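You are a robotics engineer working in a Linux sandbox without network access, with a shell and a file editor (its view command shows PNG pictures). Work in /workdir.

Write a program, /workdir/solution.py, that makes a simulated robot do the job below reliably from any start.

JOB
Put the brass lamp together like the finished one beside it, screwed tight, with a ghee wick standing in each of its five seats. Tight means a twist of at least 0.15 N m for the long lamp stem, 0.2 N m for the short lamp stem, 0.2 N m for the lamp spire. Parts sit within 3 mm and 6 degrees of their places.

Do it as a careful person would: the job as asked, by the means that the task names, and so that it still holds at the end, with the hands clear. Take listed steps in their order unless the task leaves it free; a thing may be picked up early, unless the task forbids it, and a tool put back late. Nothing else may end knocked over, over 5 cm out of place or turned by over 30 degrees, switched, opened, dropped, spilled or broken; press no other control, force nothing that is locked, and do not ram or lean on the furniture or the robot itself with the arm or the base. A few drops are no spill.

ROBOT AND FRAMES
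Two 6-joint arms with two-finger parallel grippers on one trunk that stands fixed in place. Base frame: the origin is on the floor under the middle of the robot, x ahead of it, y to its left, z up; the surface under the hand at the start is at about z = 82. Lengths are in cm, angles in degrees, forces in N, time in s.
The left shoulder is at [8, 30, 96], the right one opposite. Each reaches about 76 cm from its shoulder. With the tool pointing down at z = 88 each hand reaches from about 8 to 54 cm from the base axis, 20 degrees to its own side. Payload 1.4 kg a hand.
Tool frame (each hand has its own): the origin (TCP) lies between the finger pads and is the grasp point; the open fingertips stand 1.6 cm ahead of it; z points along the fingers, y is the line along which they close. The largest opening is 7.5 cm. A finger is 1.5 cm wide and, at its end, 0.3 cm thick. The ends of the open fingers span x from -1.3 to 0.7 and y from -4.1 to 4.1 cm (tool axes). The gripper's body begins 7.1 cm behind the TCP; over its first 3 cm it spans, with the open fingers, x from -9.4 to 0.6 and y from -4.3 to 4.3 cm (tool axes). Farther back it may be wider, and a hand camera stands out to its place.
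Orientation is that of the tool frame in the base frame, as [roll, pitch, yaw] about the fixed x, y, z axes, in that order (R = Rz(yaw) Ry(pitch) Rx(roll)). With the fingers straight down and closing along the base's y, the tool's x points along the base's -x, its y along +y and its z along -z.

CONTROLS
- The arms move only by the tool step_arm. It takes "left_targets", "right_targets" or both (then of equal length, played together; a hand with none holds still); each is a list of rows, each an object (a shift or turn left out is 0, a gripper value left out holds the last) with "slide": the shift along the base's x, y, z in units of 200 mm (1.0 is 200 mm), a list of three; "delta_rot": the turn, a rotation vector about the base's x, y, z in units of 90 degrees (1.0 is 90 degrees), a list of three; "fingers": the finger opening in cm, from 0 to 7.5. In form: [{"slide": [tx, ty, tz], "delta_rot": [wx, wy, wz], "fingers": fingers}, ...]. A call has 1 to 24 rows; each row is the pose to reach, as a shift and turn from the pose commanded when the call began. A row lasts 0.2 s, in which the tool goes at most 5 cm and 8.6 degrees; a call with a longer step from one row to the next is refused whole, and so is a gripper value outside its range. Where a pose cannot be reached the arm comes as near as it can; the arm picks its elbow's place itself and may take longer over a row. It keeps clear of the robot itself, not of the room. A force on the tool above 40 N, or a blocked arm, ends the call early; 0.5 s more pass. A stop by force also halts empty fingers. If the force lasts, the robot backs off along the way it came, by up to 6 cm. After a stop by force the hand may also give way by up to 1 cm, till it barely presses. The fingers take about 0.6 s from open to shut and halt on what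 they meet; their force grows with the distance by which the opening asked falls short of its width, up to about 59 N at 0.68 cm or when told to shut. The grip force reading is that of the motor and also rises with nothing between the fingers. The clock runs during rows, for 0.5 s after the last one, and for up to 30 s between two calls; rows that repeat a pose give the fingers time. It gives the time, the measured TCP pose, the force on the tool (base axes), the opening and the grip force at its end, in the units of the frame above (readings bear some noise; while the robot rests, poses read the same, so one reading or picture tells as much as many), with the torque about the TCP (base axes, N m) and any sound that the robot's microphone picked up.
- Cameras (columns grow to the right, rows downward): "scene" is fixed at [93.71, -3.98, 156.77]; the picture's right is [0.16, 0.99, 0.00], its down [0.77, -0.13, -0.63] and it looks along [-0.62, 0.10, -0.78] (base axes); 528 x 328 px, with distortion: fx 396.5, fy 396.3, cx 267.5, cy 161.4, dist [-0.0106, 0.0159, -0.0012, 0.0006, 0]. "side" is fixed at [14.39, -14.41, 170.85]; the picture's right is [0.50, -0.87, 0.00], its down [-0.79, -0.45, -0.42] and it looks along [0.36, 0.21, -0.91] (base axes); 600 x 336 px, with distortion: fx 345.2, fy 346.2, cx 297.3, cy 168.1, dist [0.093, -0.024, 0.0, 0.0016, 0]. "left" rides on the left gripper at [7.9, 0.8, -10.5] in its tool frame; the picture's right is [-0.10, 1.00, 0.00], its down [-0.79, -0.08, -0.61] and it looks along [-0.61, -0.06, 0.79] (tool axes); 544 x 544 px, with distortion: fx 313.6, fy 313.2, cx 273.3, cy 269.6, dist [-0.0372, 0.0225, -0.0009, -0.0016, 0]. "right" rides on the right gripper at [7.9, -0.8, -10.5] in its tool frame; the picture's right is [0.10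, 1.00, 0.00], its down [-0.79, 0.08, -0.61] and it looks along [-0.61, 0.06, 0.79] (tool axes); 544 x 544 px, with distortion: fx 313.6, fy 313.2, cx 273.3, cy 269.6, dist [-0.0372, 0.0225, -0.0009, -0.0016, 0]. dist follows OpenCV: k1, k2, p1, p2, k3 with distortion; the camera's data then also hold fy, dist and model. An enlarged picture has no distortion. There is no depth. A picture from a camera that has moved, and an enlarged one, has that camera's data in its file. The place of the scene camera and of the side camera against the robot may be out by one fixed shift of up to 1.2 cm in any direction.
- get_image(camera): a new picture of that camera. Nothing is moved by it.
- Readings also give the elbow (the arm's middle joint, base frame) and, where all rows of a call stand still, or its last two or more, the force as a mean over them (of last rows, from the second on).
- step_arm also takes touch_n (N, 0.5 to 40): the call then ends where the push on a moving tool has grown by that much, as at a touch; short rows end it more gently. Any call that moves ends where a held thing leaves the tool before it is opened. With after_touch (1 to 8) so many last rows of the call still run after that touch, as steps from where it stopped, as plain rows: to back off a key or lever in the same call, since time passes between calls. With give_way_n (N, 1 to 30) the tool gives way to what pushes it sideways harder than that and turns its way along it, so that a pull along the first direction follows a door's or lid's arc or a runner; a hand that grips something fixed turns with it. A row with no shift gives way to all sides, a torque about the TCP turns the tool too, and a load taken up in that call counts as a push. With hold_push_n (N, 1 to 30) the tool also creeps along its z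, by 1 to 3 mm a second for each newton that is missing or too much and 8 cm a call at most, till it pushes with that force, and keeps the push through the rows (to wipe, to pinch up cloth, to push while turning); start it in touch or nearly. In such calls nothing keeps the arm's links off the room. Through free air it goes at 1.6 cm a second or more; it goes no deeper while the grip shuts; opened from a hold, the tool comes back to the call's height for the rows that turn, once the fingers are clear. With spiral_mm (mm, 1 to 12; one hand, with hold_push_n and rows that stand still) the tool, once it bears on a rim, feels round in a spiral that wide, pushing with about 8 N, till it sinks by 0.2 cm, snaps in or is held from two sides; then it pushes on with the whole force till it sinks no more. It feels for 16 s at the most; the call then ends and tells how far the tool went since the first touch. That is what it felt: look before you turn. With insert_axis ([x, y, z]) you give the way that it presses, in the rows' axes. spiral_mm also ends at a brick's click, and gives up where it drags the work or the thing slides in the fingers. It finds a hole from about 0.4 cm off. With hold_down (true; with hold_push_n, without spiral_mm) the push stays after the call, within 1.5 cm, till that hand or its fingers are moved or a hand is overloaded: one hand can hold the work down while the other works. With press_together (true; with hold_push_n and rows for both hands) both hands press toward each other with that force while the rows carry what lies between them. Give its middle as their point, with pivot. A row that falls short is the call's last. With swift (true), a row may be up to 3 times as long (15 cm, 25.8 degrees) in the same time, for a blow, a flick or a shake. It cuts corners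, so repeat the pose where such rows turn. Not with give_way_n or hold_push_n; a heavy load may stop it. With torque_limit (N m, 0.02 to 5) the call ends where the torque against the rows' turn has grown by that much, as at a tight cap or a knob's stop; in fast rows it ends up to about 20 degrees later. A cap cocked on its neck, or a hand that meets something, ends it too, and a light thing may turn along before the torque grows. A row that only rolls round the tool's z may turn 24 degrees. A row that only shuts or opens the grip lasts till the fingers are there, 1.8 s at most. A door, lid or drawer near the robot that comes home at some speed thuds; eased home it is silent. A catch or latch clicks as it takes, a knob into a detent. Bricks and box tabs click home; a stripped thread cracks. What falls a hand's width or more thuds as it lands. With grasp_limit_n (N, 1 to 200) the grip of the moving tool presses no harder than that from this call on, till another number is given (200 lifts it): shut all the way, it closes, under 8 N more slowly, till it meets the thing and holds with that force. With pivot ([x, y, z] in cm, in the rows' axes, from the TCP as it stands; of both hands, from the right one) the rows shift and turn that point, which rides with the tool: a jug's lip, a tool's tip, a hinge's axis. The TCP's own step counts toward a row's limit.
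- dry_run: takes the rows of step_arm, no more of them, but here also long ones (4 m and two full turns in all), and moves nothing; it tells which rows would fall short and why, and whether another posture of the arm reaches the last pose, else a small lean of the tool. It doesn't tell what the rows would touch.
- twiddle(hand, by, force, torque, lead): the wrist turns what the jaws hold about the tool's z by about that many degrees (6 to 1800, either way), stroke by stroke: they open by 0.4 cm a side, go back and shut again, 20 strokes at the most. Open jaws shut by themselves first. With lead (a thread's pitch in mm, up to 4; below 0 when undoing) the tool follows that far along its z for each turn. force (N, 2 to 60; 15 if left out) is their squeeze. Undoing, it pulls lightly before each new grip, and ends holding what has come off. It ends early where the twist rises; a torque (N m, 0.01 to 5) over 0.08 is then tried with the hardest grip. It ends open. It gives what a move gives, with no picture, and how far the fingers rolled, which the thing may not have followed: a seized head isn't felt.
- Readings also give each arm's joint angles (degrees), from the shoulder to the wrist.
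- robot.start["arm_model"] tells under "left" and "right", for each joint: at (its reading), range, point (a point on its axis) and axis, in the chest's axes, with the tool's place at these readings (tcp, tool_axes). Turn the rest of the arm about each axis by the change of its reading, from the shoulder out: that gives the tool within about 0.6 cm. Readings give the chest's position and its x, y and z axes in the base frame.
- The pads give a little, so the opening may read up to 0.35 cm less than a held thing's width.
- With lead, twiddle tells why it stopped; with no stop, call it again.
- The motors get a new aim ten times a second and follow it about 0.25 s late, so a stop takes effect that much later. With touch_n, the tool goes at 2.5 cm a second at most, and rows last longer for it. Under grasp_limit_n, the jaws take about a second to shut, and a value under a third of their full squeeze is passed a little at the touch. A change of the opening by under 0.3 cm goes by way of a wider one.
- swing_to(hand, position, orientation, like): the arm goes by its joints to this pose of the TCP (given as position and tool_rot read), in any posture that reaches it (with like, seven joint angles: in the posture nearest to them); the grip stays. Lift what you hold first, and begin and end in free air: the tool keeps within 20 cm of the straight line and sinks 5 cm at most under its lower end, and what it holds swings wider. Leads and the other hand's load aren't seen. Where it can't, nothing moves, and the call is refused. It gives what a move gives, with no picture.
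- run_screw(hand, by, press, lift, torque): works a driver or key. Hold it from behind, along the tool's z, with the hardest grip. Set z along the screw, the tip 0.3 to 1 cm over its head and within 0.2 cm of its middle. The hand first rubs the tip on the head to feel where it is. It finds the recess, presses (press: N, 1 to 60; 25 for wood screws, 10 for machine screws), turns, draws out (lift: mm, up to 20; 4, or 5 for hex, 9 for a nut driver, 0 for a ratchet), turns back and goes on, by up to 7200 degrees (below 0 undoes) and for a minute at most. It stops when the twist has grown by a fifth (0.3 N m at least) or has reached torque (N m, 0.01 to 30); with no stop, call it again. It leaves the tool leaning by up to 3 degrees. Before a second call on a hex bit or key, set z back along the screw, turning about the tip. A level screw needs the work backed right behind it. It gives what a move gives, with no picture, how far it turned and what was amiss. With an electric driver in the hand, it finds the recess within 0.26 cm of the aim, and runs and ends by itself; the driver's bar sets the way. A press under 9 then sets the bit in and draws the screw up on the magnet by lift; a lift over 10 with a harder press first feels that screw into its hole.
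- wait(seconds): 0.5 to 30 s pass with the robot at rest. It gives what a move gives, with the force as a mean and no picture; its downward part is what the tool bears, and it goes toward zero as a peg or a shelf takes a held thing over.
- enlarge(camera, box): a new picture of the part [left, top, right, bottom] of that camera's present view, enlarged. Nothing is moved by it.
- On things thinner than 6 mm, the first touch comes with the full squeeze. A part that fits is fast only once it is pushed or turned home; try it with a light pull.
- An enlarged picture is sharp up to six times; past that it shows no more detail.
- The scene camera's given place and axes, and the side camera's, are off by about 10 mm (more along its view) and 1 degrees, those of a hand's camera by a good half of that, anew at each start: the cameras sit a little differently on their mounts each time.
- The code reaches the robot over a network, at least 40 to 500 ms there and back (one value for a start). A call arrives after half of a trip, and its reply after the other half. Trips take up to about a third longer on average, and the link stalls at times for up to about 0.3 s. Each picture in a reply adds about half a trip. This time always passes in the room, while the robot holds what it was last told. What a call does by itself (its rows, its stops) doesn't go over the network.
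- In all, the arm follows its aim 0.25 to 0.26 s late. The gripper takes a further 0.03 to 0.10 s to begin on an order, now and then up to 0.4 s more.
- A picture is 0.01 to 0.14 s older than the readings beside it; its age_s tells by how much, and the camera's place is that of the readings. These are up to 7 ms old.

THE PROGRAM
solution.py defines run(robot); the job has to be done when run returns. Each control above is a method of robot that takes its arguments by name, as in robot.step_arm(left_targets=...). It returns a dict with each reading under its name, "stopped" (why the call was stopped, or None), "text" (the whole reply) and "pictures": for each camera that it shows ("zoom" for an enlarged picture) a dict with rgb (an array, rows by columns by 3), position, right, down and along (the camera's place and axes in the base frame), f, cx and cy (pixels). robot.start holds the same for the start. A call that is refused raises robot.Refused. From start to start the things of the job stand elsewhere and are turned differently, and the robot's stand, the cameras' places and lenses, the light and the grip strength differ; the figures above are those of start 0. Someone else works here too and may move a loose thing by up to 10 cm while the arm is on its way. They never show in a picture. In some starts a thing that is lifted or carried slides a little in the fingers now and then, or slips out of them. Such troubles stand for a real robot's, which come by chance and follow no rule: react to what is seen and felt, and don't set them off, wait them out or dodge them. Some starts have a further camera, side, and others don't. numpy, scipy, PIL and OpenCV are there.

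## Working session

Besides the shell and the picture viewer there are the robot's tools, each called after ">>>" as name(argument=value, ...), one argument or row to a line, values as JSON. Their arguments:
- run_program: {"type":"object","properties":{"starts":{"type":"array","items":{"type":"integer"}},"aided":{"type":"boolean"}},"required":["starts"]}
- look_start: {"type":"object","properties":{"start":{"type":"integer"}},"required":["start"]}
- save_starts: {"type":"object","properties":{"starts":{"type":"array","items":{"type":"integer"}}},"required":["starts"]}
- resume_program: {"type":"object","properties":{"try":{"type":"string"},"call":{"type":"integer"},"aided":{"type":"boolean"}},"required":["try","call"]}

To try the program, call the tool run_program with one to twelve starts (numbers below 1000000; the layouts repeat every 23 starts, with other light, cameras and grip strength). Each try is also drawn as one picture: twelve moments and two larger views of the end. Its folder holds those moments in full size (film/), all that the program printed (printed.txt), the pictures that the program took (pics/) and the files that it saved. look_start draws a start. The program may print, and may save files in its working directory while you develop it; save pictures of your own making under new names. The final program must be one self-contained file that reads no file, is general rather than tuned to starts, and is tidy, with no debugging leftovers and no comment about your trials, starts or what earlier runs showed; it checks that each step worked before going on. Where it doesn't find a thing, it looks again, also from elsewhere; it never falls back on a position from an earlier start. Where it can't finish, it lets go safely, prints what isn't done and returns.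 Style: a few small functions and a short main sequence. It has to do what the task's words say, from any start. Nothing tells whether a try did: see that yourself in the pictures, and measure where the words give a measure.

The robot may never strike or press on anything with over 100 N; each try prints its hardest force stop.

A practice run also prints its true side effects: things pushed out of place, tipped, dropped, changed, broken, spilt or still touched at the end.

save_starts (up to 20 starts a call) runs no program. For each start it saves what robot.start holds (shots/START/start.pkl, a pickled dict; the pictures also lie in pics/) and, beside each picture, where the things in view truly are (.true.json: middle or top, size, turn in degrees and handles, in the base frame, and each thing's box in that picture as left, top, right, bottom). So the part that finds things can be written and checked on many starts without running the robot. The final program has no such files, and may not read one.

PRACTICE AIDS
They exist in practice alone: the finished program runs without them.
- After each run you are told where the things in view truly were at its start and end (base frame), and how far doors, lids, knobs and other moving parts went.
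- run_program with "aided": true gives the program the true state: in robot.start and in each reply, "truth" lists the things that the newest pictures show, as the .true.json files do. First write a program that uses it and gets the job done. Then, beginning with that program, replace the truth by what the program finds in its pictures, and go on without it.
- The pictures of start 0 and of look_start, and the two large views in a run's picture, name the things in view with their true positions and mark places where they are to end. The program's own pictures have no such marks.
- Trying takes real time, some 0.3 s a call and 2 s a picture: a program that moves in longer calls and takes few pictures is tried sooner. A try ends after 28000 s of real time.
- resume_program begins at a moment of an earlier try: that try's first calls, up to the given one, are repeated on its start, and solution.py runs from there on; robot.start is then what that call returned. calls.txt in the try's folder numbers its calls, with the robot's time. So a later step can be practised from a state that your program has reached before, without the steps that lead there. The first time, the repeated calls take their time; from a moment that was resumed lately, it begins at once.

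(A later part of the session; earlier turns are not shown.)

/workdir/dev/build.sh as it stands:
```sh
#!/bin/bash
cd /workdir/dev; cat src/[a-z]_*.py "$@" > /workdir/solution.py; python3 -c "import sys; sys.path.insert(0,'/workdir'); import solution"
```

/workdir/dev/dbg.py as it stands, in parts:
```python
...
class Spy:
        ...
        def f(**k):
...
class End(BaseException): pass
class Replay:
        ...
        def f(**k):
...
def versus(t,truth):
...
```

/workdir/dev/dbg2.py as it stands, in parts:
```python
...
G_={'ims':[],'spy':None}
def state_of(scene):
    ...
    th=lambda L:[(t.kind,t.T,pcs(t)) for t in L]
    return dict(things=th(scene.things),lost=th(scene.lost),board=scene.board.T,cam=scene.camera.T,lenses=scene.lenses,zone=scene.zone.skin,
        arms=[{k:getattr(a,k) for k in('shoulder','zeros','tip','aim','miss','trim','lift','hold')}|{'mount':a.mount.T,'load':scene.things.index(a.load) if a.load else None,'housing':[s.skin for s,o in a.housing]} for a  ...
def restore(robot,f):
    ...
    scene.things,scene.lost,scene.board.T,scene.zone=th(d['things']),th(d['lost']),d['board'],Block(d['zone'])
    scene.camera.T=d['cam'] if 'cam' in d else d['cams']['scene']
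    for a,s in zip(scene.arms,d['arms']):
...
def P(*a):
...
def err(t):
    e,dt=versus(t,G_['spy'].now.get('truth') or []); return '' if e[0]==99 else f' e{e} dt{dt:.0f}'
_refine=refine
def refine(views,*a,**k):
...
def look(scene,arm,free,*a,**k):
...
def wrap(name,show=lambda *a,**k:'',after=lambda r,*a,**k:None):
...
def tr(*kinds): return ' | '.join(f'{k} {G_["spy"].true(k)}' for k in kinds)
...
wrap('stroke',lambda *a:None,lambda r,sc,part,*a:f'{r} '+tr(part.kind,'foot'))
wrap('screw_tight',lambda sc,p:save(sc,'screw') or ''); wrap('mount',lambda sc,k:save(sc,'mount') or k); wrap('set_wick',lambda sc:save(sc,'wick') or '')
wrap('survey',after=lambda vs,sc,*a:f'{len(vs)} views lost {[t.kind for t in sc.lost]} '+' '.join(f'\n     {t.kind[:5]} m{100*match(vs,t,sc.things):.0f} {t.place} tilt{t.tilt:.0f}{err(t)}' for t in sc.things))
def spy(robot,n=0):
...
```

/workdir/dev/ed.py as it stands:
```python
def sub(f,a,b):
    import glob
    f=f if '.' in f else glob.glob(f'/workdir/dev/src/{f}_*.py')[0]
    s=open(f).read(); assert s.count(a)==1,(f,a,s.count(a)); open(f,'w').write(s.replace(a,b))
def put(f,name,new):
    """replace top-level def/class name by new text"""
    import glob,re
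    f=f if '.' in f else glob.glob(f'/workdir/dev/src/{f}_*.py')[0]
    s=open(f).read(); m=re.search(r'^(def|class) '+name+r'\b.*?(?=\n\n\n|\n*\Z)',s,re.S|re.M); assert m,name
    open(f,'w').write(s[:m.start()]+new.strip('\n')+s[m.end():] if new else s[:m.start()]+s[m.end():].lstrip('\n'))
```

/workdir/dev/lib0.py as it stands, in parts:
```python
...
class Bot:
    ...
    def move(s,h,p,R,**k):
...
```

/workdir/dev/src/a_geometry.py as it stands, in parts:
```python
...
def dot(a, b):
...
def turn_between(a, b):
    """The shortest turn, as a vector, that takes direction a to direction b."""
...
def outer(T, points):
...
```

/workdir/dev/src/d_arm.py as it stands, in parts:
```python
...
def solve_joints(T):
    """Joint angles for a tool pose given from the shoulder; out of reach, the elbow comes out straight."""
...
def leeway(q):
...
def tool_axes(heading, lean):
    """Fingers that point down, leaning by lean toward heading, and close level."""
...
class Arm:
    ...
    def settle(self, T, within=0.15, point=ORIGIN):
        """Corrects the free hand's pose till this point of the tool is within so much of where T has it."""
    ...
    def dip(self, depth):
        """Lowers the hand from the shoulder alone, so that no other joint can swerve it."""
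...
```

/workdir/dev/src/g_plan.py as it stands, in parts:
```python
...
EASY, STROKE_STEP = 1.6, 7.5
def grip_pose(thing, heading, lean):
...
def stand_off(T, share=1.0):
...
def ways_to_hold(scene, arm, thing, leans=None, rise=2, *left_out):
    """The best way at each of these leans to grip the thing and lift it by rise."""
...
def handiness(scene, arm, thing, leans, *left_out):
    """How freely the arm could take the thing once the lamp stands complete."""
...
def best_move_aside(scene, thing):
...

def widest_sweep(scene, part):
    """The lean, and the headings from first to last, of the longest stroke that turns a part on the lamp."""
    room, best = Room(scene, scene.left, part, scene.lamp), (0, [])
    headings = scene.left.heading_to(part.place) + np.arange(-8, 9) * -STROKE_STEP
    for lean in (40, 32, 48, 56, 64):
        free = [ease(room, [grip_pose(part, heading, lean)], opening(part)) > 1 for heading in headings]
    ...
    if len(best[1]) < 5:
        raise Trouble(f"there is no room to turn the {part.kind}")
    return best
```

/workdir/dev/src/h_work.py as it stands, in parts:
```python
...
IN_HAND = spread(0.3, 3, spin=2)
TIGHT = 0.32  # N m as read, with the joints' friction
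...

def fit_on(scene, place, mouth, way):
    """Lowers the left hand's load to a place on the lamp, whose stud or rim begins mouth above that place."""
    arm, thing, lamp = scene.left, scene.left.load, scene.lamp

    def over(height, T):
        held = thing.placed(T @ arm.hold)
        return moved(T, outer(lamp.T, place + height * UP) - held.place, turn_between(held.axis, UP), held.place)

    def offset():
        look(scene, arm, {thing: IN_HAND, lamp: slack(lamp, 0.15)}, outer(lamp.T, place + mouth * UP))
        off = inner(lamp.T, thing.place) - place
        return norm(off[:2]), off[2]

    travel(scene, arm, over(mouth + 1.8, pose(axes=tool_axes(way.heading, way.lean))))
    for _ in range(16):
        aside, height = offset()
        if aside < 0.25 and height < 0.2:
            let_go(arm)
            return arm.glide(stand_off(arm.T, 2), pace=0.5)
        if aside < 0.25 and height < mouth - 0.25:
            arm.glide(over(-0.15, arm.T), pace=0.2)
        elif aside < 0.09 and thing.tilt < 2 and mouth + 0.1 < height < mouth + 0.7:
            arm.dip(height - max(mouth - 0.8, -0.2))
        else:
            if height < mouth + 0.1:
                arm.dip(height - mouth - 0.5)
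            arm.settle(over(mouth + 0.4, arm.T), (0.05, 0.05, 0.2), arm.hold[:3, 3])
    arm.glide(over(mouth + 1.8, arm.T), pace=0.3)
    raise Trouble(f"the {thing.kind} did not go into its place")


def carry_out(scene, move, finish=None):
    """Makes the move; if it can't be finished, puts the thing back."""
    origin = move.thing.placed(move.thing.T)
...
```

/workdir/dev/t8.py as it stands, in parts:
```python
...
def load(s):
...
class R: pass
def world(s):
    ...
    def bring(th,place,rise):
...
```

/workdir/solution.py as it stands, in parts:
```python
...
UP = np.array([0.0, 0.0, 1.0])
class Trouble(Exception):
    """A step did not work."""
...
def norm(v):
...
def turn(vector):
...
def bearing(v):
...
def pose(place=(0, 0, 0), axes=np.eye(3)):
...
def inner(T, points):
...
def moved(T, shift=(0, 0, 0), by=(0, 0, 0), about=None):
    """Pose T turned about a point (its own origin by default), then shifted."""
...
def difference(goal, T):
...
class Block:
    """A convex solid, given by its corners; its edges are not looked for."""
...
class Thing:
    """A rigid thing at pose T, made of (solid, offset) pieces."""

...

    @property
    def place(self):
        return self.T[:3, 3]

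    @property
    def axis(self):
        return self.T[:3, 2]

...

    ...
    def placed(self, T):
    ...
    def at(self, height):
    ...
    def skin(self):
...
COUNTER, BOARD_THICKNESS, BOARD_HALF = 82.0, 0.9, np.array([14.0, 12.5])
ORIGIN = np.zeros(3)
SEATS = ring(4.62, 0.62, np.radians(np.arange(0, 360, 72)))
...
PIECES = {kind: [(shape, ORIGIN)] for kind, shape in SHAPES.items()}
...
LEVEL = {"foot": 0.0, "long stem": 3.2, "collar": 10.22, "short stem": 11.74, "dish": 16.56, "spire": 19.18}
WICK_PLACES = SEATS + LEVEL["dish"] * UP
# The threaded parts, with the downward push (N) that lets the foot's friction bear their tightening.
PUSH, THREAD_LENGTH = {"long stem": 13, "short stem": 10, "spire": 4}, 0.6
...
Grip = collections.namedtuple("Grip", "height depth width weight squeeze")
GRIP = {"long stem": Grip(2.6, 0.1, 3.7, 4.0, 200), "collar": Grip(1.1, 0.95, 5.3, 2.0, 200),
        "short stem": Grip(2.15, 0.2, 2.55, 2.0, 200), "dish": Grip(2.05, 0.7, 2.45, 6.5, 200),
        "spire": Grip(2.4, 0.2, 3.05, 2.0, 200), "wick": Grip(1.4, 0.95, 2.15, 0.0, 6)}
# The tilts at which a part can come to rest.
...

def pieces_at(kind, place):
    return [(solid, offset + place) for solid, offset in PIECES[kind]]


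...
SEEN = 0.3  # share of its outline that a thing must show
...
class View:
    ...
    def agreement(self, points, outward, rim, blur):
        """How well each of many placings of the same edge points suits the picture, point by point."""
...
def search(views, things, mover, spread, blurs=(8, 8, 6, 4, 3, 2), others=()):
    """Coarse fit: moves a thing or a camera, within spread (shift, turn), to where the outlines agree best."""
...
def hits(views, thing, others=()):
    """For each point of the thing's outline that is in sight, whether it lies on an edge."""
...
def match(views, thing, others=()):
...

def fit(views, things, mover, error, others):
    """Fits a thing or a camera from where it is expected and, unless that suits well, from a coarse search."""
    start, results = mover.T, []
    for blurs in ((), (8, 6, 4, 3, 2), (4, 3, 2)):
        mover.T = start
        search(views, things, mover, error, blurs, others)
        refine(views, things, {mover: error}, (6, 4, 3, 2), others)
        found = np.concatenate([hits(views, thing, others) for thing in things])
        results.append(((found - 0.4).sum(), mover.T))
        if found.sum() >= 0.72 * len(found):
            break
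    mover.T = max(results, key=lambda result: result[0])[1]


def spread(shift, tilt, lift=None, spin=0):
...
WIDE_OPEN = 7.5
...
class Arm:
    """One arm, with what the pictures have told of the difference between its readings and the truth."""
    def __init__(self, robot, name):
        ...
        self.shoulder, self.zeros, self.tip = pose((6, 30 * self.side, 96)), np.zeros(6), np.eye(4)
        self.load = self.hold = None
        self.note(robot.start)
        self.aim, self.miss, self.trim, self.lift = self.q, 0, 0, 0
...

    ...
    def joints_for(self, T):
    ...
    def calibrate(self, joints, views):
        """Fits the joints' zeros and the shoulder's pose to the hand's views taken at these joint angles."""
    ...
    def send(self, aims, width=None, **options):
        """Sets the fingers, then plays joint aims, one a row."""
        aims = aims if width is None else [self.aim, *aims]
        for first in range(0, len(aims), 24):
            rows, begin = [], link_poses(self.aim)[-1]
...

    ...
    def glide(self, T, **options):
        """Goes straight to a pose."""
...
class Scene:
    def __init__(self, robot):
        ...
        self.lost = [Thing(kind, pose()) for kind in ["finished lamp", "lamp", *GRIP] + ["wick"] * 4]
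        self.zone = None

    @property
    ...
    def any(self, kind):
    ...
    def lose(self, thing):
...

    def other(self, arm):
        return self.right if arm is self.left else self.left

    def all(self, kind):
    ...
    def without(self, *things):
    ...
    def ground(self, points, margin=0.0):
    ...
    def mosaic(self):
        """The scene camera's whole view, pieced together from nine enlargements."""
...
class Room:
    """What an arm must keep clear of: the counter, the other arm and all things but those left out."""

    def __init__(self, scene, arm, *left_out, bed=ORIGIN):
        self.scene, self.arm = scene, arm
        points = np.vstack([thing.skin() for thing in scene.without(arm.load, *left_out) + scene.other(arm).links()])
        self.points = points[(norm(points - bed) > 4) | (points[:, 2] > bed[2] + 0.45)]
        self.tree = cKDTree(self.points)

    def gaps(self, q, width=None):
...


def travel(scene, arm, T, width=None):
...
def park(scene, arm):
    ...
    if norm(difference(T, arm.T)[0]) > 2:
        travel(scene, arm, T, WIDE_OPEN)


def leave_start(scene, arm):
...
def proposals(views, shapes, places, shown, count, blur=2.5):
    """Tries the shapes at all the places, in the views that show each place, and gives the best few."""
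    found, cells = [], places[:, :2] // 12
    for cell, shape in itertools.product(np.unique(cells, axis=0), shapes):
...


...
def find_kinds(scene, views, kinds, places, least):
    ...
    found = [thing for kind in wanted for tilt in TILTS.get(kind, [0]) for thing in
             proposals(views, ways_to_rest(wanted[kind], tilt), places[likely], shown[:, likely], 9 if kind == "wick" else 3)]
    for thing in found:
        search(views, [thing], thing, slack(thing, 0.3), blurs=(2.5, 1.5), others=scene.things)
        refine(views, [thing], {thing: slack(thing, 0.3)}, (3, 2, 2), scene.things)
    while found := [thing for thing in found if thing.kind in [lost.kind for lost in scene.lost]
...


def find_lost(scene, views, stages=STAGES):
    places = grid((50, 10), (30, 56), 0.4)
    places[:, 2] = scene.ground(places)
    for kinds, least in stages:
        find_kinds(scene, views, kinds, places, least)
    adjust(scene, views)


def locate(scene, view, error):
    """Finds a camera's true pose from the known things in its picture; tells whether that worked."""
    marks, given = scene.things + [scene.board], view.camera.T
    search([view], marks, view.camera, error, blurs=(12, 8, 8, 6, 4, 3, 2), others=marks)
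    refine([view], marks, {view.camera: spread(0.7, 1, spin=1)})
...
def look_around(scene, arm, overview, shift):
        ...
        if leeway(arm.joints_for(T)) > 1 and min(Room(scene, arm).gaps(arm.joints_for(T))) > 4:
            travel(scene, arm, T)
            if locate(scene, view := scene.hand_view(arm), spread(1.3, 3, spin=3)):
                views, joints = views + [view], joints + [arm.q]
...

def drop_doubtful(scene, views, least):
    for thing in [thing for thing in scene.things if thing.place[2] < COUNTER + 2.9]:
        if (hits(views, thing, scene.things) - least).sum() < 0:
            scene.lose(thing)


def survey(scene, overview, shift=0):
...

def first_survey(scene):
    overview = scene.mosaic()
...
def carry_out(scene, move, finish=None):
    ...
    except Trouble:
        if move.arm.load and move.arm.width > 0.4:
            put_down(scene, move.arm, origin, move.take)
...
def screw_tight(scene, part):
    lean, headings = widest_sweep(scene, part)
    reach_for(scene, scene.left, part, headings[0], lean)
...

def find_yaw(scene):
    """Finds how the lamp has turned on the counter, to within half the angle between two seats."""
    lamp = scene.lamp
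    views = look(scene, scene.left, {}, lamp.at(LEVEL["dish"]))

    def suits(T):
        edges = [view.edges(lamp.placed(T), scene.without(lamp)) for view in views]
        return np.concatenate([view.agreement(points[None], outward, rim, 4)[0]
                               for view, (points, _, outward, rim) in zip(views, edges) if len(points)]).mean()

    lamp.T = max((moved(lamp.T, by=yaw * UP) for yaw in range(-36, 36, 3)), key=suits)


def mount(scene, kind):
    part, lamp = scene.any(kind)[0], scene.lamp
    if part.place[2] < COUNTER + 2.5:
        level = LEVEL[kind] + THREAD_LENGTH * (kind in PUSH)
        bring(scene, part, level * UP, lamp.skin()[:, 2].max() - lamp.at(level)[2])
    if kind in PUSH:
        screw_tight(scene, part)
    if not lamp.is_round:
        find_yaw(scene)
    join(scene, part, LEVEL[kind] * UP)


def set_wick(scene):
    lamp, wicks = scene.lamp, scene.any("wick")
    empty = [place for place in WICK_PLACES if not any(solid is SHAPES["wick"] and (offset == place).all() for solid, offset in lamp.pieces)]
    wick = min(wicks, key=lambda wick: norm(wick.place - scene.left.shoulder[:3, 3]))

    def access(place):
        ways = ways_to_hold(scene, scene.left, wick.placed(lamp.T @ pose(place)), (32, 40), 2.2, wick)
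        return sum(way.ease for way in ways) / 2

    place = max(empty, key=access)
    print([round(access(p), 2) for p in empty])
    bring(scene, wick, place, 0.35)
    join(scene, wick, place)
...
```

```bash
cd /workdir/dev && cp -r src src_old2 && cat > /tmp/e.py <<'EOF'
import sys; sys.path.insert(0,'/workdir/dev')
from ed import *
put('c','fit','''
def fit(views, things, mover, error, others):
    """Fits a thing or a camera from where it is expected and, unless that suits well, from ever wider searches."""
    start, results = mover.T, []
    for blurs, widening, enough in (((), 1, 0.72), ((8, 6, 4, 3, 2), 1, 0.72), ((4, 3, 2), 1, 0.45), ((14, 10, 8, 6, 4, 3, 2), 3, 0)):
        mover.T = start
        search(views, things, mover, widening * error, blurs, others)
        refine(views, things, {mover: error}, (6, 4, 3, 2), others)
        found = np.concatenate([hits(views, thing, others) for thing in things])
        results.append(((found - 0.3).sum(), found.sum() / max(len(found), 1), mover.T))
        _, share, mover.T = max(results, key=lambda result: result[0])
        if share >= enough:
            break
''')
sub('b','"spire": Grip(2.4, 0.2, 3.05, 2.0, 200)','"spire": Grip(2.5, 0.65, 3.05, 2.0, 200)')
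sub('a','''    @property
    def is_round(self):''','''    @property
    def is_raised(self):
        return self.place[2] > COUNTER + 3

    @property
    def is_round(self):''')
sub('e','''        self.zone = None
''','''        self.to_do = [(kind, (0, 0, LEVEL[kind])) for kind in list(LEVEL)[1:]] + [("wick", place) for place in WICK_PLACES]
        self.done, self.zone = [], None
''')
sub('b','WICK_PLACES = SEATS + LEVEL["dish"] * UP','WICK_PLACES = [tuple(seat + LEVEL["dish"] * UP) for seat in SEATS]')
sub('e','''    def other(self, arm):''','''    def book(self, step, source, target):
        """Moves a (kind, place) step between to_do and done, and shapes the lamp accordingly."""
        source.remove(step)
        target.append(step)
        self.lamp.pieces = sum(itertools.starmap(pieces_at, self.done), PIECES["foot"])

    def other(self, arm):''')
sub('e','''    """What an arm must keep clear of: the counter, the other arm and all things but those left out."""

    def __init__(self, scene, arm, *left_out, bed=ORIGIN):
        self.scene, self.arm = scene, arm
        points = np.vstack([thing.skin() for thing in scene.without(arm.load, *left_out) + scene.other(arm).links()])
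''','''    """What an arm must keep clear of: the counter, all things but those worked on, and the other arm (parked for work)."""

    def __init__(self, scene, arm, *work, bed=ORIGIN):
        self.scene, self.arm, other = scene, arm, scene.other(arm)
        links = other.links(other.joints_for(watch_pose(other)) if work else None)
        points = np.vstack([thing.skin() for thing in scene.without(arm.load, *work) + links])
''')
put('e','park','''
def watch_pose(arm):
    return reach_pose(arm, -10 * arm.side, 21, 104, -48 * arm.side, 55)


def park(scene, arm):
    """Draws the hand back to where its camera watches the work."""
    if norm(difference(watch_pose(arm), arm.T)[0]) > 2:
        travel(scene, arm, watch_pose(arm), WIDE_OPEN)
''')
put('f','find_lost','''
def find_lost(scene, views, stages=STAGES):
    places = grid((50, 10), (30, 56), 0.4)
    places[:, 2] = scene.ground(places)
    for lamp in scene.all("lamp"):
        if not lamp.is_round:
            floor = grid((0, 0), 5.6, 0.4) * [1, 1, 0]
            places = np.vstack([places, floor[norm(floor) < 5.6] + lamp.at(WICK_PLACES[0][2])])
    for kinds, least in stages:
        find_kinds(scene, views, kinds, places, least)
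    adjust(scene, views)
''')
sub('f','''9 if kind == "wick" else 3)]
''','''9 if kind == "wick" else 3)]
    found += [Thing(kind, lamp.T @ pose(resting_place(kind, place))) for lamp in scene.all("lamp")
              for kind, place in scene.to_do[:1] if kind in wanted]
''')
sub('f','cells = [], places[:, :2] // 12','cells = [], (places - COUNTER * UP) // 12')
sub('b','''def pieces_at(''','''def resting_place(kind, place):
    """Where a part comes to rest on the lamp before any screwing."""
    return place + THREAD_LENGTH * (kind in PUSH) * UP


def pieces_at(''')
put('f','drop_doubtful','''
def drop_doubtful(scene, views, least):
    for thing in list(scene.things):
        if (hits(views, thing, scene.things) - least).sum() < 0:
            scene.lose(thing)
''')
put('f','survey','''
def survey(scene, shift):
    """Looks for all the things from the scene camera and both hands, and calibrates the cameras and the arms on them."""
    overview = scene.mosaic()
    if not scene.zone:
        find_board(scene, overview)
    drop_doubtful(scene, [overview], 0.4)
    find_lost(scene, [overview])
    for arm in scene.arms:
        if not arm.has_moved:
            leave_start(scene, arm)
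        park(scene, arm)
    tours = {arm: look_around(scene, arm, overview, shift) for arm in scene.arms}
    views = [overview] + [view for _, seen in tours.values() for view in seen]
    adjust(scene, views)
    drop_doubtful(scene, views, 0.45)
    for wick in scene.all("wick"):
        if match(views, wick, scene.things) < 0.75 and not wick.is_raised:
            scene.lose(wick)
    find_lost(scene, views)
    for arm, (joints, seen) in tours.items():
        fit_mount(arm, seen)
        arm.calibrate(joints, seen)
    if scene.all("finished lamp") and not scene.zone:
        places = np.vstack([scene.board.skin(), *(thing.place for thing in scene.things)])
        scene.zone = Block([(x, y, z) for x, y, _ in places for z in (0, 2 * COUNTER)])
    return views
''')
put('f','first_survey','')
sub('f','            travel(scene, arm, T)\n','            travel(scene, arm, T, WIDE_OPEN)\n')
sub('d','''        self.load = self.hold = None
''','''        self.load, self.hold, self.has_moved = None, None, False
''')
sub('d','''        aims = aims if width is None else [self.aim, *aims]
''','''        aims, self.has_moved = aims if width is None else [self.aim, *aims], True
''')
sub('g','def widest_sweep(scene, part):','def widest_sweep(scene, part, leans):')
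sub('g','for lean in (40, 32, 48, 56, 64):','for lean in leans:')
open('/workdir/dev/src/g_plan.py','a').write('''

def handiest_wick(scene):
    """A wick that is on the lamp already, or else the one that is easiest to take."""
    def worth(wick):
        arms = scene.arms if wick.lies or not ways_to_hold(scene, scene.left, wick, (32, 40)) else [scene.left]
        ways = [way for arm in arms for way in ways_to_hold(scene, arm, wick, (-40, -16, 8, 32) if wick.lies else (32, 40))]
        return wick.is_raised, max(ways, default=[0])[0] / len(arms)

    return max(scene.any("wick"), key=worth)


def open_seats(scene, wick):
    """The empty seats that the left hand can reach, the freest first."""
    ways = {place: ways_to_hold(scene, scene.left, wick.placed(scene.lamp.T @ pose(place)), (24, 32, 40), 2.2, wick)
            for _, place in scene.to_do}
    return sorted((place for place in ways if len(ways[place]) > 1), key=lambda place: -max(ways[place]).ease)
''')
sub('h','lean, headings = widest_sweep(scene, part)','lean, headings = widest_sweep(scene, part, (40, 32, 48, 56, 64))')
put('h','grip','''
def grips(arm, thing):
    """Shuts the fingers, and tells whether they have the thing between them."""
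    arm.send([], 0, grasp_limit_n=GRIP[thing.kind].squeeze)
    return abs(arm.width - GRIP[thing.kind].width) < 0.5


def grip(arm, thing):
    if not grips(arm, thing):
        raise Trouble(f"the fingers did not close on the {thing.kind}")
''')
sub('h','if move.arm.load and move.arm.width > 0.4:','if move.arm.load and grips(move.arm, move.thing):')
put('h','join','''
def sits(scene, thing, place):
    return norm(inner(scene.lamp.T, thing.place) - place) < 0.28 and thing.tilt < 6


def join(scene, thing, place):
    """Checks that the thing sits in its place and that the wicks still stand; it is then a piece of the lamp."""
    lamp = scene.lamp
    views = look(scene, scene.left, {lamp: slack(lamp, 0.3), thing: spread(0.2, 3, spin=3)}, lamp.at(place[2]))
    if not sits(scene, thing, place):
        raise Trouble(f"the {thing.kind} does not sit in its place")
    if not thing.is_round:
        lamp.T = pose(lamp.place, turn(bearing(thing.T[:, 0]) * UP))
    scene.things.remove(thing)
    scene.book((thing.kind, place), scene.to_do, scene.done)
    for kind, seat in scene.done:
        if kind == "wick" and match(views, wick := Thing(kind, lamp.T @ pose(seat)), scene.things) < SEEN:
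            scene.book((kind, seat), scene.done, scene.to_do)
            scene.lost.append(wick)
            raise Trouble("a wick has left its seat")
''')
put('h','find_yaw','''
def find_yaw(scene):
    """Finds how the lamp has turned on the board: by the dish's spouts, then by the wicks."""
    lamp = scene.lamp
    views = look(scene, scene.left, {}, lamp.at(LEVEL["dish"]))
    for yaws in (range(-36, 36, 6), range(0, 360, 72)):
        trials = [lamp.placed(moved(lamp.T, by=yaw * UP)) for yaw in yaws]
        edges = [[view.edges(trial, scene.without(lamp)) for view in views] for trial in trials]
        scores = [np.concatenate([view.agreement(points[None], outward, rim, 4)[0]
                                  for view, (points, _, outward, rim) in zip(views, row) if len(points)]).mean() for row in edges]
        lamp.T = trials[np.argmax(scores)].T
        refine(views, [lamp], {lamp: slack(lamp, 0.3)}, (8, 5, 3), scene.things)


def turn_lamp(scene):
    """Turns the whole lamp on the board by its spire, in the sense that tightens it."""
    spire = Thing("spire", pose(scene.lamp.at(LEVEL["spire"])))
    lean, headings = widest_sweep(scene, spire, (32, 40))
    reach_for(scene, scene.left, spire, headings[0], lean)
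    stroke(scene, spire, lean, headings, 0)
    scene.lamp.T = moved(scene.lamp.T, by=(headings[-1] - headings[0]) * UP)
    scene.left.glide(stand_off(scene.left.T, 2.2), pace=0.5)
    find_yaw(scene)


def make_room(scene, part):
    """Moves those other parts aside that could not be gripped any more once the lamp has grown."""
    loose = [thing for thing in scene.things if thing.kind in GRIP]
    for thing in loose:
        if thing is not part and not any(handiness(scene, arm, thing, None, *loose) > 0.6 for arm in scene.arms):
            if (move := best_move_aside(scene, thing)).ease:
                carry_out(scene, move)
''')
put('h','mount','''
def mount(scene, kind, place):
    part, lamp = scene.any(kind)[0], scene.lamp
    if not part.is_raised:
        make_room(scene, part)
    rest = resting_place(kind, place)
    if part.place[2] > lamp.at(rest[2] + 0.28)[2] or not part.is_raised:
        bring(scene, part, rest, lamp.skin()[:, 2].max() - lamp.at(rest[2])[2])
    if kind in PUSH:
        screw_tight(scene, part)
    if not lamp.is_round:
        find_yaw(scene)
    join(scene, part, place)
''')
put('h','set_wick','''
def set_wick(scene):
    wick = handiest_wick(scene)
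    for _ in range(8):
        if seats := [place for _, place in scene.to_do if sits(scene, wick, place)]:
            return join(scene, wick, seats[0])
        if seats := open_seats(scene, wick):
            bring(scene, wick, np.array(seats[0]), 0.35)
            return join(scene, wick, seats[0])
        turn_lamp(scene)
    raise Trouble("no empty seat can be reached")
''')
open('/workdir/dev/src/i_main.py','w').write('''

# ---------------------------------------------------------------- the job

def free_hand(scene, arm):
    """Sets down what the hand still holds, opens it and draws it back."""
    thing = arm.load
    if thing:
        grips(arm, thing)
        if arm.width > 0.4:
            height = thing.skin()[:, 2].min() - scene.ground(thing.place)
            arm.glide(moved(arm.T, -min(height, 3) * UP), pace=0.2)
        scene.lose(thing)
    if Room(scene, arm).gaps(arm.q)[0] < 2.5 or thing:
        let_go(arm)
        arm.glide(stand_off(arm.T, 2), pace=0.4)
    park(scene, arm)


def attempt(scene, action, *arguments):
    """Tells whether the action went through."""
    try:
        action(scene, *arguments)
    except (Trouble, scene.robot.Refused) as trouble:
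        print("Trouble:", trouble)
        return False
    return True


def assemble(scene, shift):
    survey(scene, shift)
    scene.any("finished lamp")
    while scene.to_do:
        if scene.to_do[0][0] == "wick":
            set_wick(scene)
        else:
            mount(scene, *scene.to_do[0])


def run(robot):
    scene = Scene(robot)
    for shift in (0, 3, -3, 6, -6) * 2:
        attempt(scene, assemble, shift)
        for arm in scene.arms:
            if arm.has_moved and not attempt(scene, free_hand, arm):
                attempt(scene, free_hand, arm)
        if not scene.to_do:
            return print("The lamp is put together and its wicks are set.")
    print("Not done:", ", ".join(kind for kind, _ in scene.to_do))
''')
sub('/workdir/dev/dbg2.py',"zone=scene.zone.skin,","zone=scene.zone.skin,to_do=scene.to_do,done=scene.done,")
sub('/workdir/dev/dbg2.py',"    scene.camera.T=d['cam'] if 'cam' in d else d['cams']['scene']","    scene.camera.T,scene.to_do,scene.done=d['cam'],d['to_do'],d['done']")
sub('/workdir/dev/dbg2.py',"wrap('mount',lambda sc,k:","wrap('turn_lamp'); wrap('free_hand',lambda sc,a:a.name); wrap('find_yaw',lambda sc:f'{bearing(sc.lamp.T[:,0]):.0f}',lambda r,sc:f'{bearing(sc.lamp.T[:,0]):.0f} '+tr('dish')); wrap('mount',lambda sc,k,p:")
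sub('/workdir/dev/dbg2.py',"    e,dt=versus(t,G_","    t=Thing('foot',t.T) if t.kind=='lamp' else t\n    e,dt=versus(t,G_")
open('/workdir/dev/exp7.py','w').write('''
_run=run; MAXTROUBLE=3
def attempt(scene,action,*a):
    try: action(scene,*a); return True
    except (Trouble,scene.robot.Refused) as t:
        P('TROUBLE',t,[f.name for f in traceback.extract_tb(t.__traceback__) if f.name!='g']); print(G_['spy'].n,'Trouble:',t)
        G_['nt']=G_.get('nt',0)+1
        if G_['nt']>=MAXTROUBLE: raise End()
        return False
def run(robot):
    try: _run(spy(robot))
    except End: pass
    except Exception: P(traceback.format_exc()); print(traceback.format_exc()[-300:])
    P('END t%.0f cpu%.0f real%.0f'%(G_['spy'].now['time'],time.process_time(),time.time()-G_['t0']))
''')
EOF
python3 /tmp/e.py && ./build.sh dbg.py && cat > fake.py <<'EOF'
# kinematic dry test of the whole sequence, no vision
import sys; sys.path.insert(0,'/workdir')
import solution as S
from solution import *
import t8, traceback
from multiprocessing import Pool
class Fake:
    class Refused(Exception): pass
    def __init__(s,st):
        s.start=st; s.t=0; s.n=0; s.T={a:pose(st[a+'_position'],Rotation.from_euler('xyz',st[a+'_tool_rot'],degrees=True).as_matrix()) for a in('left','right')}; s.w={a:7.5 for a in s.T}
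    def step_arm(s,**k):
        a='left' if 'left_targets' in k else 'right'; rows=k[a+'_targets']; T0=s.T[a]; s.n+=1; s.t+=.2*len(rows)+.8
        for r in rows:
            T=moved(T0,np.array(r['slide'])*20,np.array(r['delta_rot'])*90); d=difference(T,s.T[a])
            assert norm(d[0])<=5 and norm(d[1])<=8.6,d
            s.T[a]=T; s.w[a]=r.get('fingers',s.w[a])
        return {**s.start,'stopped':None,a+'_position':T[:3,3],a+'_tool_rot':Rotation.from_matrix(T[:3,:3]).as_euler('xyz',degrees=True),a+'_width':s.w[a]}
def grips(arm,t): arm.send([],GRIP[t.kind].width); return True
S.grips=grips; S.look=lambda *a,**k:[]; S.match=lambda *a:1; S.find_yaw=lambda sc:None
Arm.sag=lambda s,q:0*q; Arm.lag=lambda s,q:0*q
_stroke=S.stroke; _co=S.carry_out; O=[]
def stroke(sc,part,lean,h,push):
    _stroke(sc,part,lean,h,push); part.T[2,3]=sc.lamp.at(LEVEL[part.kind])[2]
    if len(h)!=6: O.append(f'[{"T" if push==0 else ""}{lean} {h[0]-h[-1]:.0f}]')
    return 1
def co(sc,m,*a):
    O.append(f'{m.thing.kind[:2]}{m.arm.name[0].upper()}{m.take.lean}'+(f'>{m.leave.lean}' if m.thing.lies else '')+(f'({m.take.ease:.1f})' if m.take.ease<1 else '')+(f'/{m.leave.ease:.1f}' if m.leave.ease<1 else '')+('' if a else '*')); _co(sc,m,*a)
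S.stroke=stroke; S.carry_out=co
def one(s):
    O.clear(); w=t8.world(s); r=Fake(w.robot.start); t0=time.process_time()
    def survey(sc,shift):
        if sc.zone: raise End()
        sc.things,sc.board,sc.zone,sc.lost=w.things,w.board,w.zone,[]
        for a in sc.arms: leave_start(sc,a); park(sc,a)
    def attempt(sc,f,*a):
        try: f(sc,*a); return True
        except Trouble as t: O.append(f'!!{t} {[f.name for f in traceback.extract_tb(t.__traceback__)][2:]}')
    S.survey=survey; S.attempt=attempt; S.print=lambda *a:O.append('OK')
    try: S.run(r)
    except End: pass
    except Exception: O.append(traceback.format_exc())
    return f'{s}: '+' '.join(O)+f' t{r.t:.0f} cpu{time.process_time()-t0:.0f}'
if __name__=='__main__':
    for o in Pool(2).imap(one,[int(x) for x in sys.argv[1:]] or range(23)): print(o,flush=True)
EOF
OMP_NUM_THREADS=1 timeout 570 python3 fake.py
```

```text
0: loR28* loL36 [32 120] coL48(0.9) shL36 !!the left arm has no clear way ['mount', 'screw_tight', 'reach_for', 'travel'] t119 cpu8
1: loL36 !!the long stem did not go into its place ['mount', 'bring', 'co', 'carry_out', 'fit_on'] t63 cpu2
2: loL36 !!the long stem did not go into its place ['mount', 'bring', 'co', 'carry_out', 'fit_on'] t65 cpu2
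3: !!the long stem can't be brought to the lamp ['mount', 'bring'] t11 cpu2
4: loR36* loL36 !!the long stem did not go into its place ['mount', 'bring', 'co', 'carry_out', 'fit_on'] t84 cpu5
5: loL36 [32 112] coL40 shL36 !!the left arm has no clear way ['mount', 'screw_tight', 'reach_for', 'travel'] t95 cpu5
6: spR44>-40(0.3)* loR40* loL48 [40 120] coR36* coL40 shL36 !!the left arm has no clear way ['mount', 'screw_tight', 'reach_for', 'travel'] t168 cpu13
7: loL36 [40 82] coR36* coL36 shL36 !!the left arm has no clear way ['mount', 'screw_tight', 'reach_for', 'travel'] t120 cpu9
8: loR36* loL36 [40 120] coR36* coL36 shL48(1.0) !!the left arm has no clear way ['mount', 'screw_tight', 'reach_for', 'travel'] t143 cpu13
9: loR36* loL32 [32 120] coL40 shL36 !!the left arm has no clear way ['mount', 'screw_tight', 'reach_for', 'travel'] t117 cpu9
10: loR36* loL36 [32 105] coL36 shL36 !!the left arm has no clear way ['mount', 'screw_tight', 'reach_for', 'travel'] t119 cpu8
11: loR36* loL36 !!the left arm has no clear way ['mount', 'screw_tight', 'reach_for', 'travel'] t55 cpu5
12: spL36* loL48>-40(0.8)/0.5* loL36 !!the long stem did not go into its place ['mount', 'bring', 'co', 'carry_out', 'fit_on'] t104 cpu7
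13: loL48 !!the long stem did not go into its place ['mount', 'bring', 'co', 'carry_out', 'fit_on'] t64 cpu2
14: shL32* loL36 !!the long stem did not go into its place ['mount', 'bring', 'co', 'carry_out', 'fit_on'] t78 cpu5
15: loR36* loL36 [40 60] coL40(0.8) shL36 !!the left arm has no clear way ['mount', 'screw_tight', 'reach_for', 'travel'] t116 cpu8
16: loL52(0.9) !!the long stem did not go into its place ['mount', 'bring', 'co', 'carry_out', 'fit_on'] t62 cpu2
17: loR36* loL36 !!the long stem did not go into its place ['mount', 'bring', 'co', 'carry_out', 'fit_on'] t84 cpu6
18: loL52(0.8) [40 98] coR32* coL36 shL36 !!the left arm has no clear way ['mount', 'screw_tight', 'reach_for', 'travel'] t121 cpu10
19: loL48 !!the long stem did not go into its place ['mount', 'bring', 'co', 'carry_out', 'fit_on'] t63 cpu2
20: loL36 [32 120] coL32 shL36 !!the left arm has no clear way ['mount', 'screw_tight', 'reach_for', 'travel'] t97 cpu6
21: loR36* loL36 !!the long stem did not go into its place ['mount', 'bring', 'co', 'carry_out', 'fit_on'] t89 cpu5
22: loR36* loL36 [32 120] coL44 shL36 [56 98] diL36 spL44 !!the left arm has no clear way ['mount', 'screw_tight', 'reach_for', 'travel'] t180 cpu11
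```

```bash
cd /workdir/dev && cat > /tmp/f1.py <<'EOF'
import sys; sys.path.insert(0,'/workdir/dev')
from fake import *
def look(sc,arm,free,*a):
    if arm.load: print(inner(sc.lamp.T,arm.load.place).round(3),arm.load.tilt,arm.q)
    return []
S.look=look
print(one(2))
S.look=lambda *a:[]
_t=S.travel
def travel(sc,arm,T,w=None):
    try: _t(sc,arm,T,w)
    except Trouble:
        r=Room(sc,arm); print(arm.q,arm.joints_for(T),r.gaps(arm.q,w),r.gaps(arm.joints_for(T),w)); raise
S.travel=travel
print(one(20)); print(one(22)); print(one(11))
EOF
python3 /tmp/f1.py
```

```text
[-0.  -0.   6.2] 9.000000000021418e-05 [-18.14 -11.75 136.27  19.48   0.     0.  ]
[-0.   0.   4.8] 9.000000000921127e-05 [-18.14 -10.35 138.62  15.73   0.     0.  ]
[-0.21 -0.32  3.68] 2.2343247309903855 [-18.14  -8.12 138.62  15.73   0.     0.  ]
[0.   0.01 4.83] 0.05208033296541726 [-18.14 -10.4  138.62  15.73   0.     0.  ]
[-0.21 -0.32  3.69] 2.230595449249956 [-18.14  -8.12 138.62  15.73   0.     0.  ]
[0.   0.01 4.83] 0.05230980190183399 [-18.14 -10.4  138.62  15.73   0.     0.  ]
[-0.21 -0.32  3.69] 2.2305379629136017 [-18.14  -8.12 138.62  15.73   0.     0.  ]
[0.   0.01 4.83] 0.05236822253547588 [-18.14 -10.4  138.62  15.73   0.     0.  ]
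[-0.21 -0.32  3.69] 2.2304804823571587 [-18.14  -8.12 138.62  15.73   0.     0.  ]
[0.   0.01 4.83] 0.05251273203423452 [-18.14 -10.4  138.62  15.73   0.     0.  ]
[-0.21 -0.32  3.69] 2.230337489373426 [-18.14  -8.12 138.62  15.73   0.     0.  ]
[0.   0.01 4.83] 0.05265761387855143 [-18.14 -10.4  138.62  15.73   0.     0.  ]
[-0.21 -0.32  3.69] 2.2301945053789582 [-18.14  -8.12 138.62  15.73   0.     0.  ]
[0.   0.01 4.83] 0.05280286500340378 [-18.14 -10.4  138.62  15.73   0.     0.  ]
[-0.21 -0.32  3.69] 2.2300515303755204 [-18.14  -8.12 138.62  15.73   0.     0.  ]
[0.   0.01 4.83] 0.05294848236972607 [-18.14 -10.4  138.62  15.73   0.     0.  ]
[38.27 -2.08  2.9 ] 0.0001313459959830714 [-52.74  57.66  47.19  39.56   5.88  -8.15]
[38.27 -2.08  1.6 ] 0.00025111185701138876 [-52.74  57.88  49.74  36.8    5.88  -8.15]
2: loL36 !!the long stem did not go into its place ['mount', 'bring', 'co', 'carry_out', 'fit_on'] t65 cpu3
[-0.49 16.51 68.2  60.69  0.    0.  ] [-15.07  48.37  13.76 105.3   38.29 -70.21] (np.float64(4.46962119264515), np.float64(23.577711108299837)) (np.float64(5.262076222561861), np.float64(23.860285686728787))
20: loL36 [32 120] coL32 shL36 !!the left arm has no clear way ['mount', 'screw_tight', 'reach_for', 'travel', 'travel'] t97 cpu6
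[-18.2   13.5   57.23  66.69  -0.    -0.  ] [-37.02  43.23  13.76 110.86  46.81 -73.54] (6.0, np.float64(31.130672831098167)) (np.float64(5.6860077353456155), np.float64(28.430986651621623))
22: loR36* loL36 [32 120] coL44 shL36 [56 98] diL36 spL44 !!the left arm has no clear way ['mount', 'screw_tight', 'reach_for', 'travel', 'travel'] t180 cpu12
[-19.69  26.13  73.81  45.88   6.52  -9.1 ] [-30.44  52.83  26.28  87.06  37.91 -68.16] (np.float64(3.744063353640922), np.float64(15.383759086152935)) (np.float64(4.943477867775295), np.float64(16.077869838429038))
11: loR36* loL36 !!the left arm has no clear way ['mount', 'screw_tight', 'reach_for', 'travel', 'travel'] t55 cpu6
```

```bash
cd /workdir/dev && cat > /tmp/e.py <<'EOF'
import sys; sys.path.insert(0,'/workdir/dev')
from ed import *
put('h','fit_on','''
def fit_on(scene, place, mouth, way):
    """Lowers the left hand's load to a place on the lamp, whose stud or rim begins mouth above that place."""
    arm, thing, lamp = scene.left, scene.left.load, scene.lamp
    reach = outer(lamp.T, place + mouth * UP) - arm.shoulder[:3, 3]
    slant = -reach * [1, 1, 0] * reach[2] / dot(reach[:2], reach[:2])

    def way_in(height):
        return outer(lamp.T, place) + height * UP + max(height - mouth + 0.1, 0) * slant

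    def over(height, T):
        held = thing.placed(T @ arm.hold)
        return moved(T, way_in(height) - held.place, turn_between(held.axis, UP), held.place)

    travel(scene, arm, over(mouth + 1.8, pose(axes=tool_axes(way.heading, way.lean))))
    for _ in range(16):
        look(scene, arm, {thing: IN_HAND, lamp: slack(lamp, 0.15)}, way_in(mouth))
        height = thing.place[2] - way_in(0)[2]
        aside = norm(thing.place - way_in(height))
        if aside < 0.25 and height < 0.2:
            let_go(arm)
            return arm.glide(stand_off(arm.T, 2), pace=0.5)
        if aside < 0.25 and height < mouth - 0.25:
            arm.glide(over(-0.15, arm.T), pace=0.2)
        elif aside < 0.09 and thing.tilt < 2 and mouth + 0.1 < height < mouth + 0.7:
            arm.dip(height - max(mouth - 0.7, -0.2))
        else:
            if height < mouth + 0.1:
                arm.dip(height - mouth - 0.5)
            arm.settle(over(mouth + 0.4, arm.T), (0.05, 0.05, 0.2), arm.hold[:3, 3])
    arm.glide(over(mouth + 1.8, arm.T), pace=0.3)
    raise Trouble(f"the {thing.kind} did not go into its place")
''')
sub('g','''    """The lean, and the headings from first to last, of the longest stroke that turns a part on the lamp."""''','''    """The lean and the headings of the longest stroke that turns a part on the lamp, and the heading to come in by."""''')
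sub('g','''{part.kind}")
    return best
''','''{part.kind}")
    return *best, np.clip(headings.mean(), best[1][-1], best[1][0])
''')
put('h','screw_tight','''
def back_out(arm, part, heading, lean):
    arm.glide(grip_pose(part, heading, lean))
    arm.glide(stand_off(arm.T, 2), pace=0.6)


def screw_tight(scene, part):
    lean, headings, entry = widest_sweep(scene, part, (40, 32, 48, 56, 64))
    reach_for(scene, scene.left, part, entry, lean)
    for count in range(int(2500 / STROKE_STEP / (len(headings) - 1))):
        if stroke(scene, part, lean, headings, PUSH[part.kind] if count else 3) > TIGHT:
            twist = stroke(scene, part, lean, headings[-6:], PUSH[part.kind])
            if twist > TIGHT and abs(part.place - scene.lamp.at(LEVEL[part.kind]))[2] < 0.2:
                return back_out(scene.left, part, entry, lean)
    raise Trouble(f"the {part.kind} did not come tight")
''')
sub('h','''    lean, headings = widest_sweep(scene, spire, (32, 40))
    reach_for(scene, scene.left, spire, headings[0], lean)''','''    lean, headings, entry = widest_sweep(scene, spire, (32, 40))
    reach_for(scene, scene.left, spire, entry, lean)''')
sub('h','''    scene.left.glide(stand_off(scene.left.T, 2.2), pace=0.5)
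''','''    back_out(scene.left, spire, entry, lean)
''')
sub('/workdir/dev/fake.py',"            s.T[a]=T;","            assert leeway(solve_joints(pose(-np.array([6,30*(1 if a=='left' else -1),96]))@T))>-1\n            s.T[a]=T;")
EOF
python3 /tmp/e.py && ./build.sh dbg.py && OMP_NUM_THREADS=1 timeout 570 python3 fake.py
```

```text
0: loR28* loL36 [32 120] coL48(0.9) shL36 [40 105] diL40 spL44 [48 105] wiL36/0.3 [T40 105] wiL36/0.3 [T40 105] wiL32/0.2 [T40 105] [T40 105] wiL32/0.3 [T40 105] [T40 105] wiL32/0.2 OK t424 cpu17
1: loL36 [40 120] coL32 shL36 [40 120] diL36 spL40 [40 120] wiL32/0.4 [T32 120] wiL32/0.3 [T32 120] wiL32/0.2 wiL44/0.2 [T32 120] [T32 120] [T32 120] [T32 120] [T32 120] [T32 120] [T32 120] [T32 120] !!no empty seat can be reached ['set_wick'] t474 cpu16
2: loL36 [40 120] coL36(0.7) shL36 [40 120] diL36 spL44 [40 120] wiL32/0.3 [T32 120] wiL32/0.3 [T32 120] wiL40/0.2 wiL40/0.1 [T32 120] [T32 120] [T32 120] [T32 120] [T32 120] [T32 120] [T32 120] [T32 120] !!no empty seat can be reached ['set_wick'] t476 cpu22
3: !!the long stem can't be brought to the lamp ['mount', 'bring'] t11 cpu2
4: loR36* loL36 [40 98] coL40(0.9) shL36 [40 120] diL36 spL40 [40 120] wiL28/0.3 [T40 120] wiL32/0.2 [T40 120] wiL36/0.2 wiR48>-44/0.9* wiL40/0.2 [T40 120] [T40 120] [T40 120] [T40 120] [T40 120] [T40 120] [T40 120] [T40 120] !!no empty seat can be reached ['set_wick'] t516 cpu19
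5: Traceback (most recent call last):
  File "/workdir/dev/fake.py", line 40, in one
    try: S.run(r)
         ~~~~~^^^
  File "/workdir/solution.py", line 1458, in run
    attempt(scene, assemble, shift)
    ~~~~~~~^^^^^^^^^^^^^^^^^^^^^^^^
  File "/workdir/dev/fake.py", line 37, in attempt
    try: f(sc,*a); return True
         ~^^^^^^^
  File "/workdir/solution.py", line 1446, in assemble
    survey(scene, shift)
    ~~~~~~^^^^^^^^^^^^^^
  File "/workdir/dev/fake.py", line 35, in survey
    for a in sc.arms: leave_start(sc,a); park(sc,a)
                      ~~~~~~~~~~~^^^^^^
  File "/workdir/solution.py", line 817, in leave_start
    arm.follow([arm.joints_for(moved(start, step * away + rise * UP)) for rise in (0.3, 4, 8)], pace=0.5)
    ~~~~~~~~~~^^^^^^^^^^^^^^^^^^^^^^^^^^^^^^^^^^^^^^^^^^^^^^^^^^^^^^^^^^^^^^^^^^^^^^^^^^^^^^^^^^^^^^^^^^^
  File "/workdir/solution.py", line 635, in follow
    self.send(aims[1:] + aims[-1:] * rest, **options)
    ~~~~~~~~~^^^^^^^^^^^^^^^^^^^^^^^^^^^^^^^^^^^^^^^^
  File "/workdir/solution.py", line 619, in send
    reply = self.robot.step_arm(**{self.name + "_targets": rows}, **options)
  File "/workdir/dev/fake.py", line 16, in step_arm
    assert leeway(solve_joints(pose(-np.array([6,30*(1 if a=='left' else -1),96]))@T))>-1
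           ^^^^^^^^^^^^^^^^^^^^^^^^^^^^^^^^^^^^^^^^^^^^^^^^^^^^^^^^^^^^^^^^^^^^^^^^^^^^^^
AssertionError
 t2 cpu0
6: spR44>-40(0.3)* loR40* loL48 [40 120] coR36* coL40 shL36 [40 120] diL44 spL44 [48 120] wiL32/0.3 [T40 105] wiL36/0.3 [T40 105] wiL36/0.2 [T40 105] [T40 105] wiL48* wiL32/0.3 [T40 105] [T40 105] wiL48* wiL32/0.2 OK t509 cpu30
7: loL36 [40 82] coR36* coL36 shL36 [40 75] diL44 spL48 [48 90] !!the left arm has no clear way ['set_wick', 'turn_lamp', 'reach_for', 'travel'] t210 cpu13
8: loR36* loL36 [40 120] coR36* coL36 shL48(1.0) [40 112] diL40 spL44 [48 120] wiL32/0.2 [T40 105] wiL36/0.2 [T40 105] wiL32/0.4 [T40 105] [T40 105] wiL36(0.8)/0.2 [T40 105] [T40 105] wiR36* wiL32/0.3 OK t471 cpu23
9: loR36* loL32 [32 120] coL40 shL36 [40 90] diL40 spL44 [48 105] wiL36/0.2 [T40 105] wiL36/0.2 [T40 105] wiL32/0.3 [T40 105] [T40 105] wiL8>0* wiL-36>48* wiL32/0.2 [T40 105] [T40 105] wiR44>-44/0.9* wiL32/0.3 OK t488 cpu27
10: loR36* loL36 [32 105] coL36 shL36 [40 90] diL40 spL48 [48 105] wiL32/0.2 [T40 90] [T40 90] wiL36/0.3 [T40 90] wiL32/0.3 [T40 90] [T40 90] [T40 90] [T40 90] [T40 90] [T40 90] [T40 90] [T40 90] !!no empty seat can be reached ['set_wick'] t471 cpu16
11: loR36* loL36 [40 52] coR36* coL40 shL44 [40 82] diL44 spL52 [48 90] !!the left arm has no clear way ['set_wick', 'turn_lamp', 'reach_for', 'travel'] t231 cpu15
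12: spL36* loL48>-40(0.8)/0.5* loL36 [40 120] coL36(0.9) shL36 [40 120] diL36 spL40 [40 120] wiL32/0.3 [T40 120] wiL28/0.3 [T40 120] wiL32/0.3 [T40 120] [T40 120] [T40 120] [T40 120] [T40 120] [T40 120] [T40 120] [T40 120] !!no empty seat can be reached ['set_wick'] t490 cpu15
13: loL48 [40 90] coL36 shL36 [40 120] diL36 spL40 [40 120] wiL32/0.3 [T40 120] wiL28/0.4 [T40 120] wiL32/0.3 wiL40/0.2 [T40 120] [T40 120] [T40 120] [T40 120] [T40 120] [T40 120] [T40 120] [T40 120] !!no empty seat can be reached ['set_wick'] t468 cpu12
14: shL32* loL36 [40 120] coR36* coL40 shL32 [40 120] diL44 spL52(0.9) [40 120] wiL28/0.3 [T40 120] wiL32/0.3 [T40 120] wiL32/0.4 [T40 120] [T40 120] [T40 120] [T40 120] [T40 120] [T40 120] [T40 120] [T40 120] !!no empty seat can be reached ['set_wick'] t491 cpu18
15: loR36* loL36 [40 60] coL40(0.8) shL36 [56 98] diL40 spL48 [56 105] !!the left arm has no clear way ['set_wick', 'turn_lamp', 'reach_for', 'travel'] t210 cpu10
16: loL52(0.9) [40 52] coL36 shL36 [40 112] diL36 spL44 [48 120] [T40 105] wiL32/0.3 [T40 105] wiL36/0.3 [T40 105] wiL32/0.3 [T40 105] wiL36/0.3 [T40 105] [T40 105] wiR48>20* wiL32/0.2 OK t421 cpu15
17: loR36* loL36 [32 120] coR36* coL36 shL36 [40 105] diL48 spL44 [48 120] wiL32/0.3 [T40 105] wiL32/0.3 [T40 105] wiL32/0.3 [T40 105] wiL48(0.8)/0.1 [T40 105] wiL-36>48* wiL32/0.3 OK t439 cpu21
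18: loL52(0.8) [40 98] coR32* coL36 shL36 [40 105] diL40 spL44 [48 105] wiL36/0.3 [T40 105] wiL32/0.2 [T40 105] wiL36/0.3 [T40 105] [T40 105] wiL32/0.3 [T40 105] [T40 105] wiL40/0.2 OK t427 cpu15
19: loL48 [40 120] coL36 shL36 [40 120] diL36 spL40 [40 120] wiL32/0.3 [T40 120] wiL36/0.2 wiL44/0.2 [T40 120] wiL28/0.3 [T40 120] [T40 120] [T40 120] [T40 120] [T40 120] [T40 120] [T40 120] [T40 120] !!no empty seat can be reached ['set_wick'] t468 cpu11
20: loL36 [32 120] coL32 shL36 [40 120] diL36 spL44 [48 120] wiL36/0.3 [T40 105] wiL32/0.3 [T40 105] wiL32/0.3 [T40 105] [T40 105] wiL32/0.3 [T40 105] [T40 105] wiL32/0.3 OK t403 cpu12
21: loR36* loL36 [40 120] coL36 shL36 [40 120] diL36 spL40 [40 120] wiL28/0.4 [T32 120] wiL32/0.2 [T32 120] wiL32/0.3 [T32 120] [T32 120] [T32 120] [T32 120] [T32 120] [T32 120] [T32 120] [T32 120] !!no empty seat can be reached ['set_wick'] t476 cpu15
22: loR36* loL36 [32 120] coL44 shL36 [56 98] diL36 spL44 [48 120] wiL36/0.2 [T40 105] wiL32/0.4 [T40 105] wiL36/0.3 [T40 105] wiR36* wiL32/0.2 [T40 105] [T40 105] wiR-36>52* wiL32/0.3 OK t459 cpu19
```

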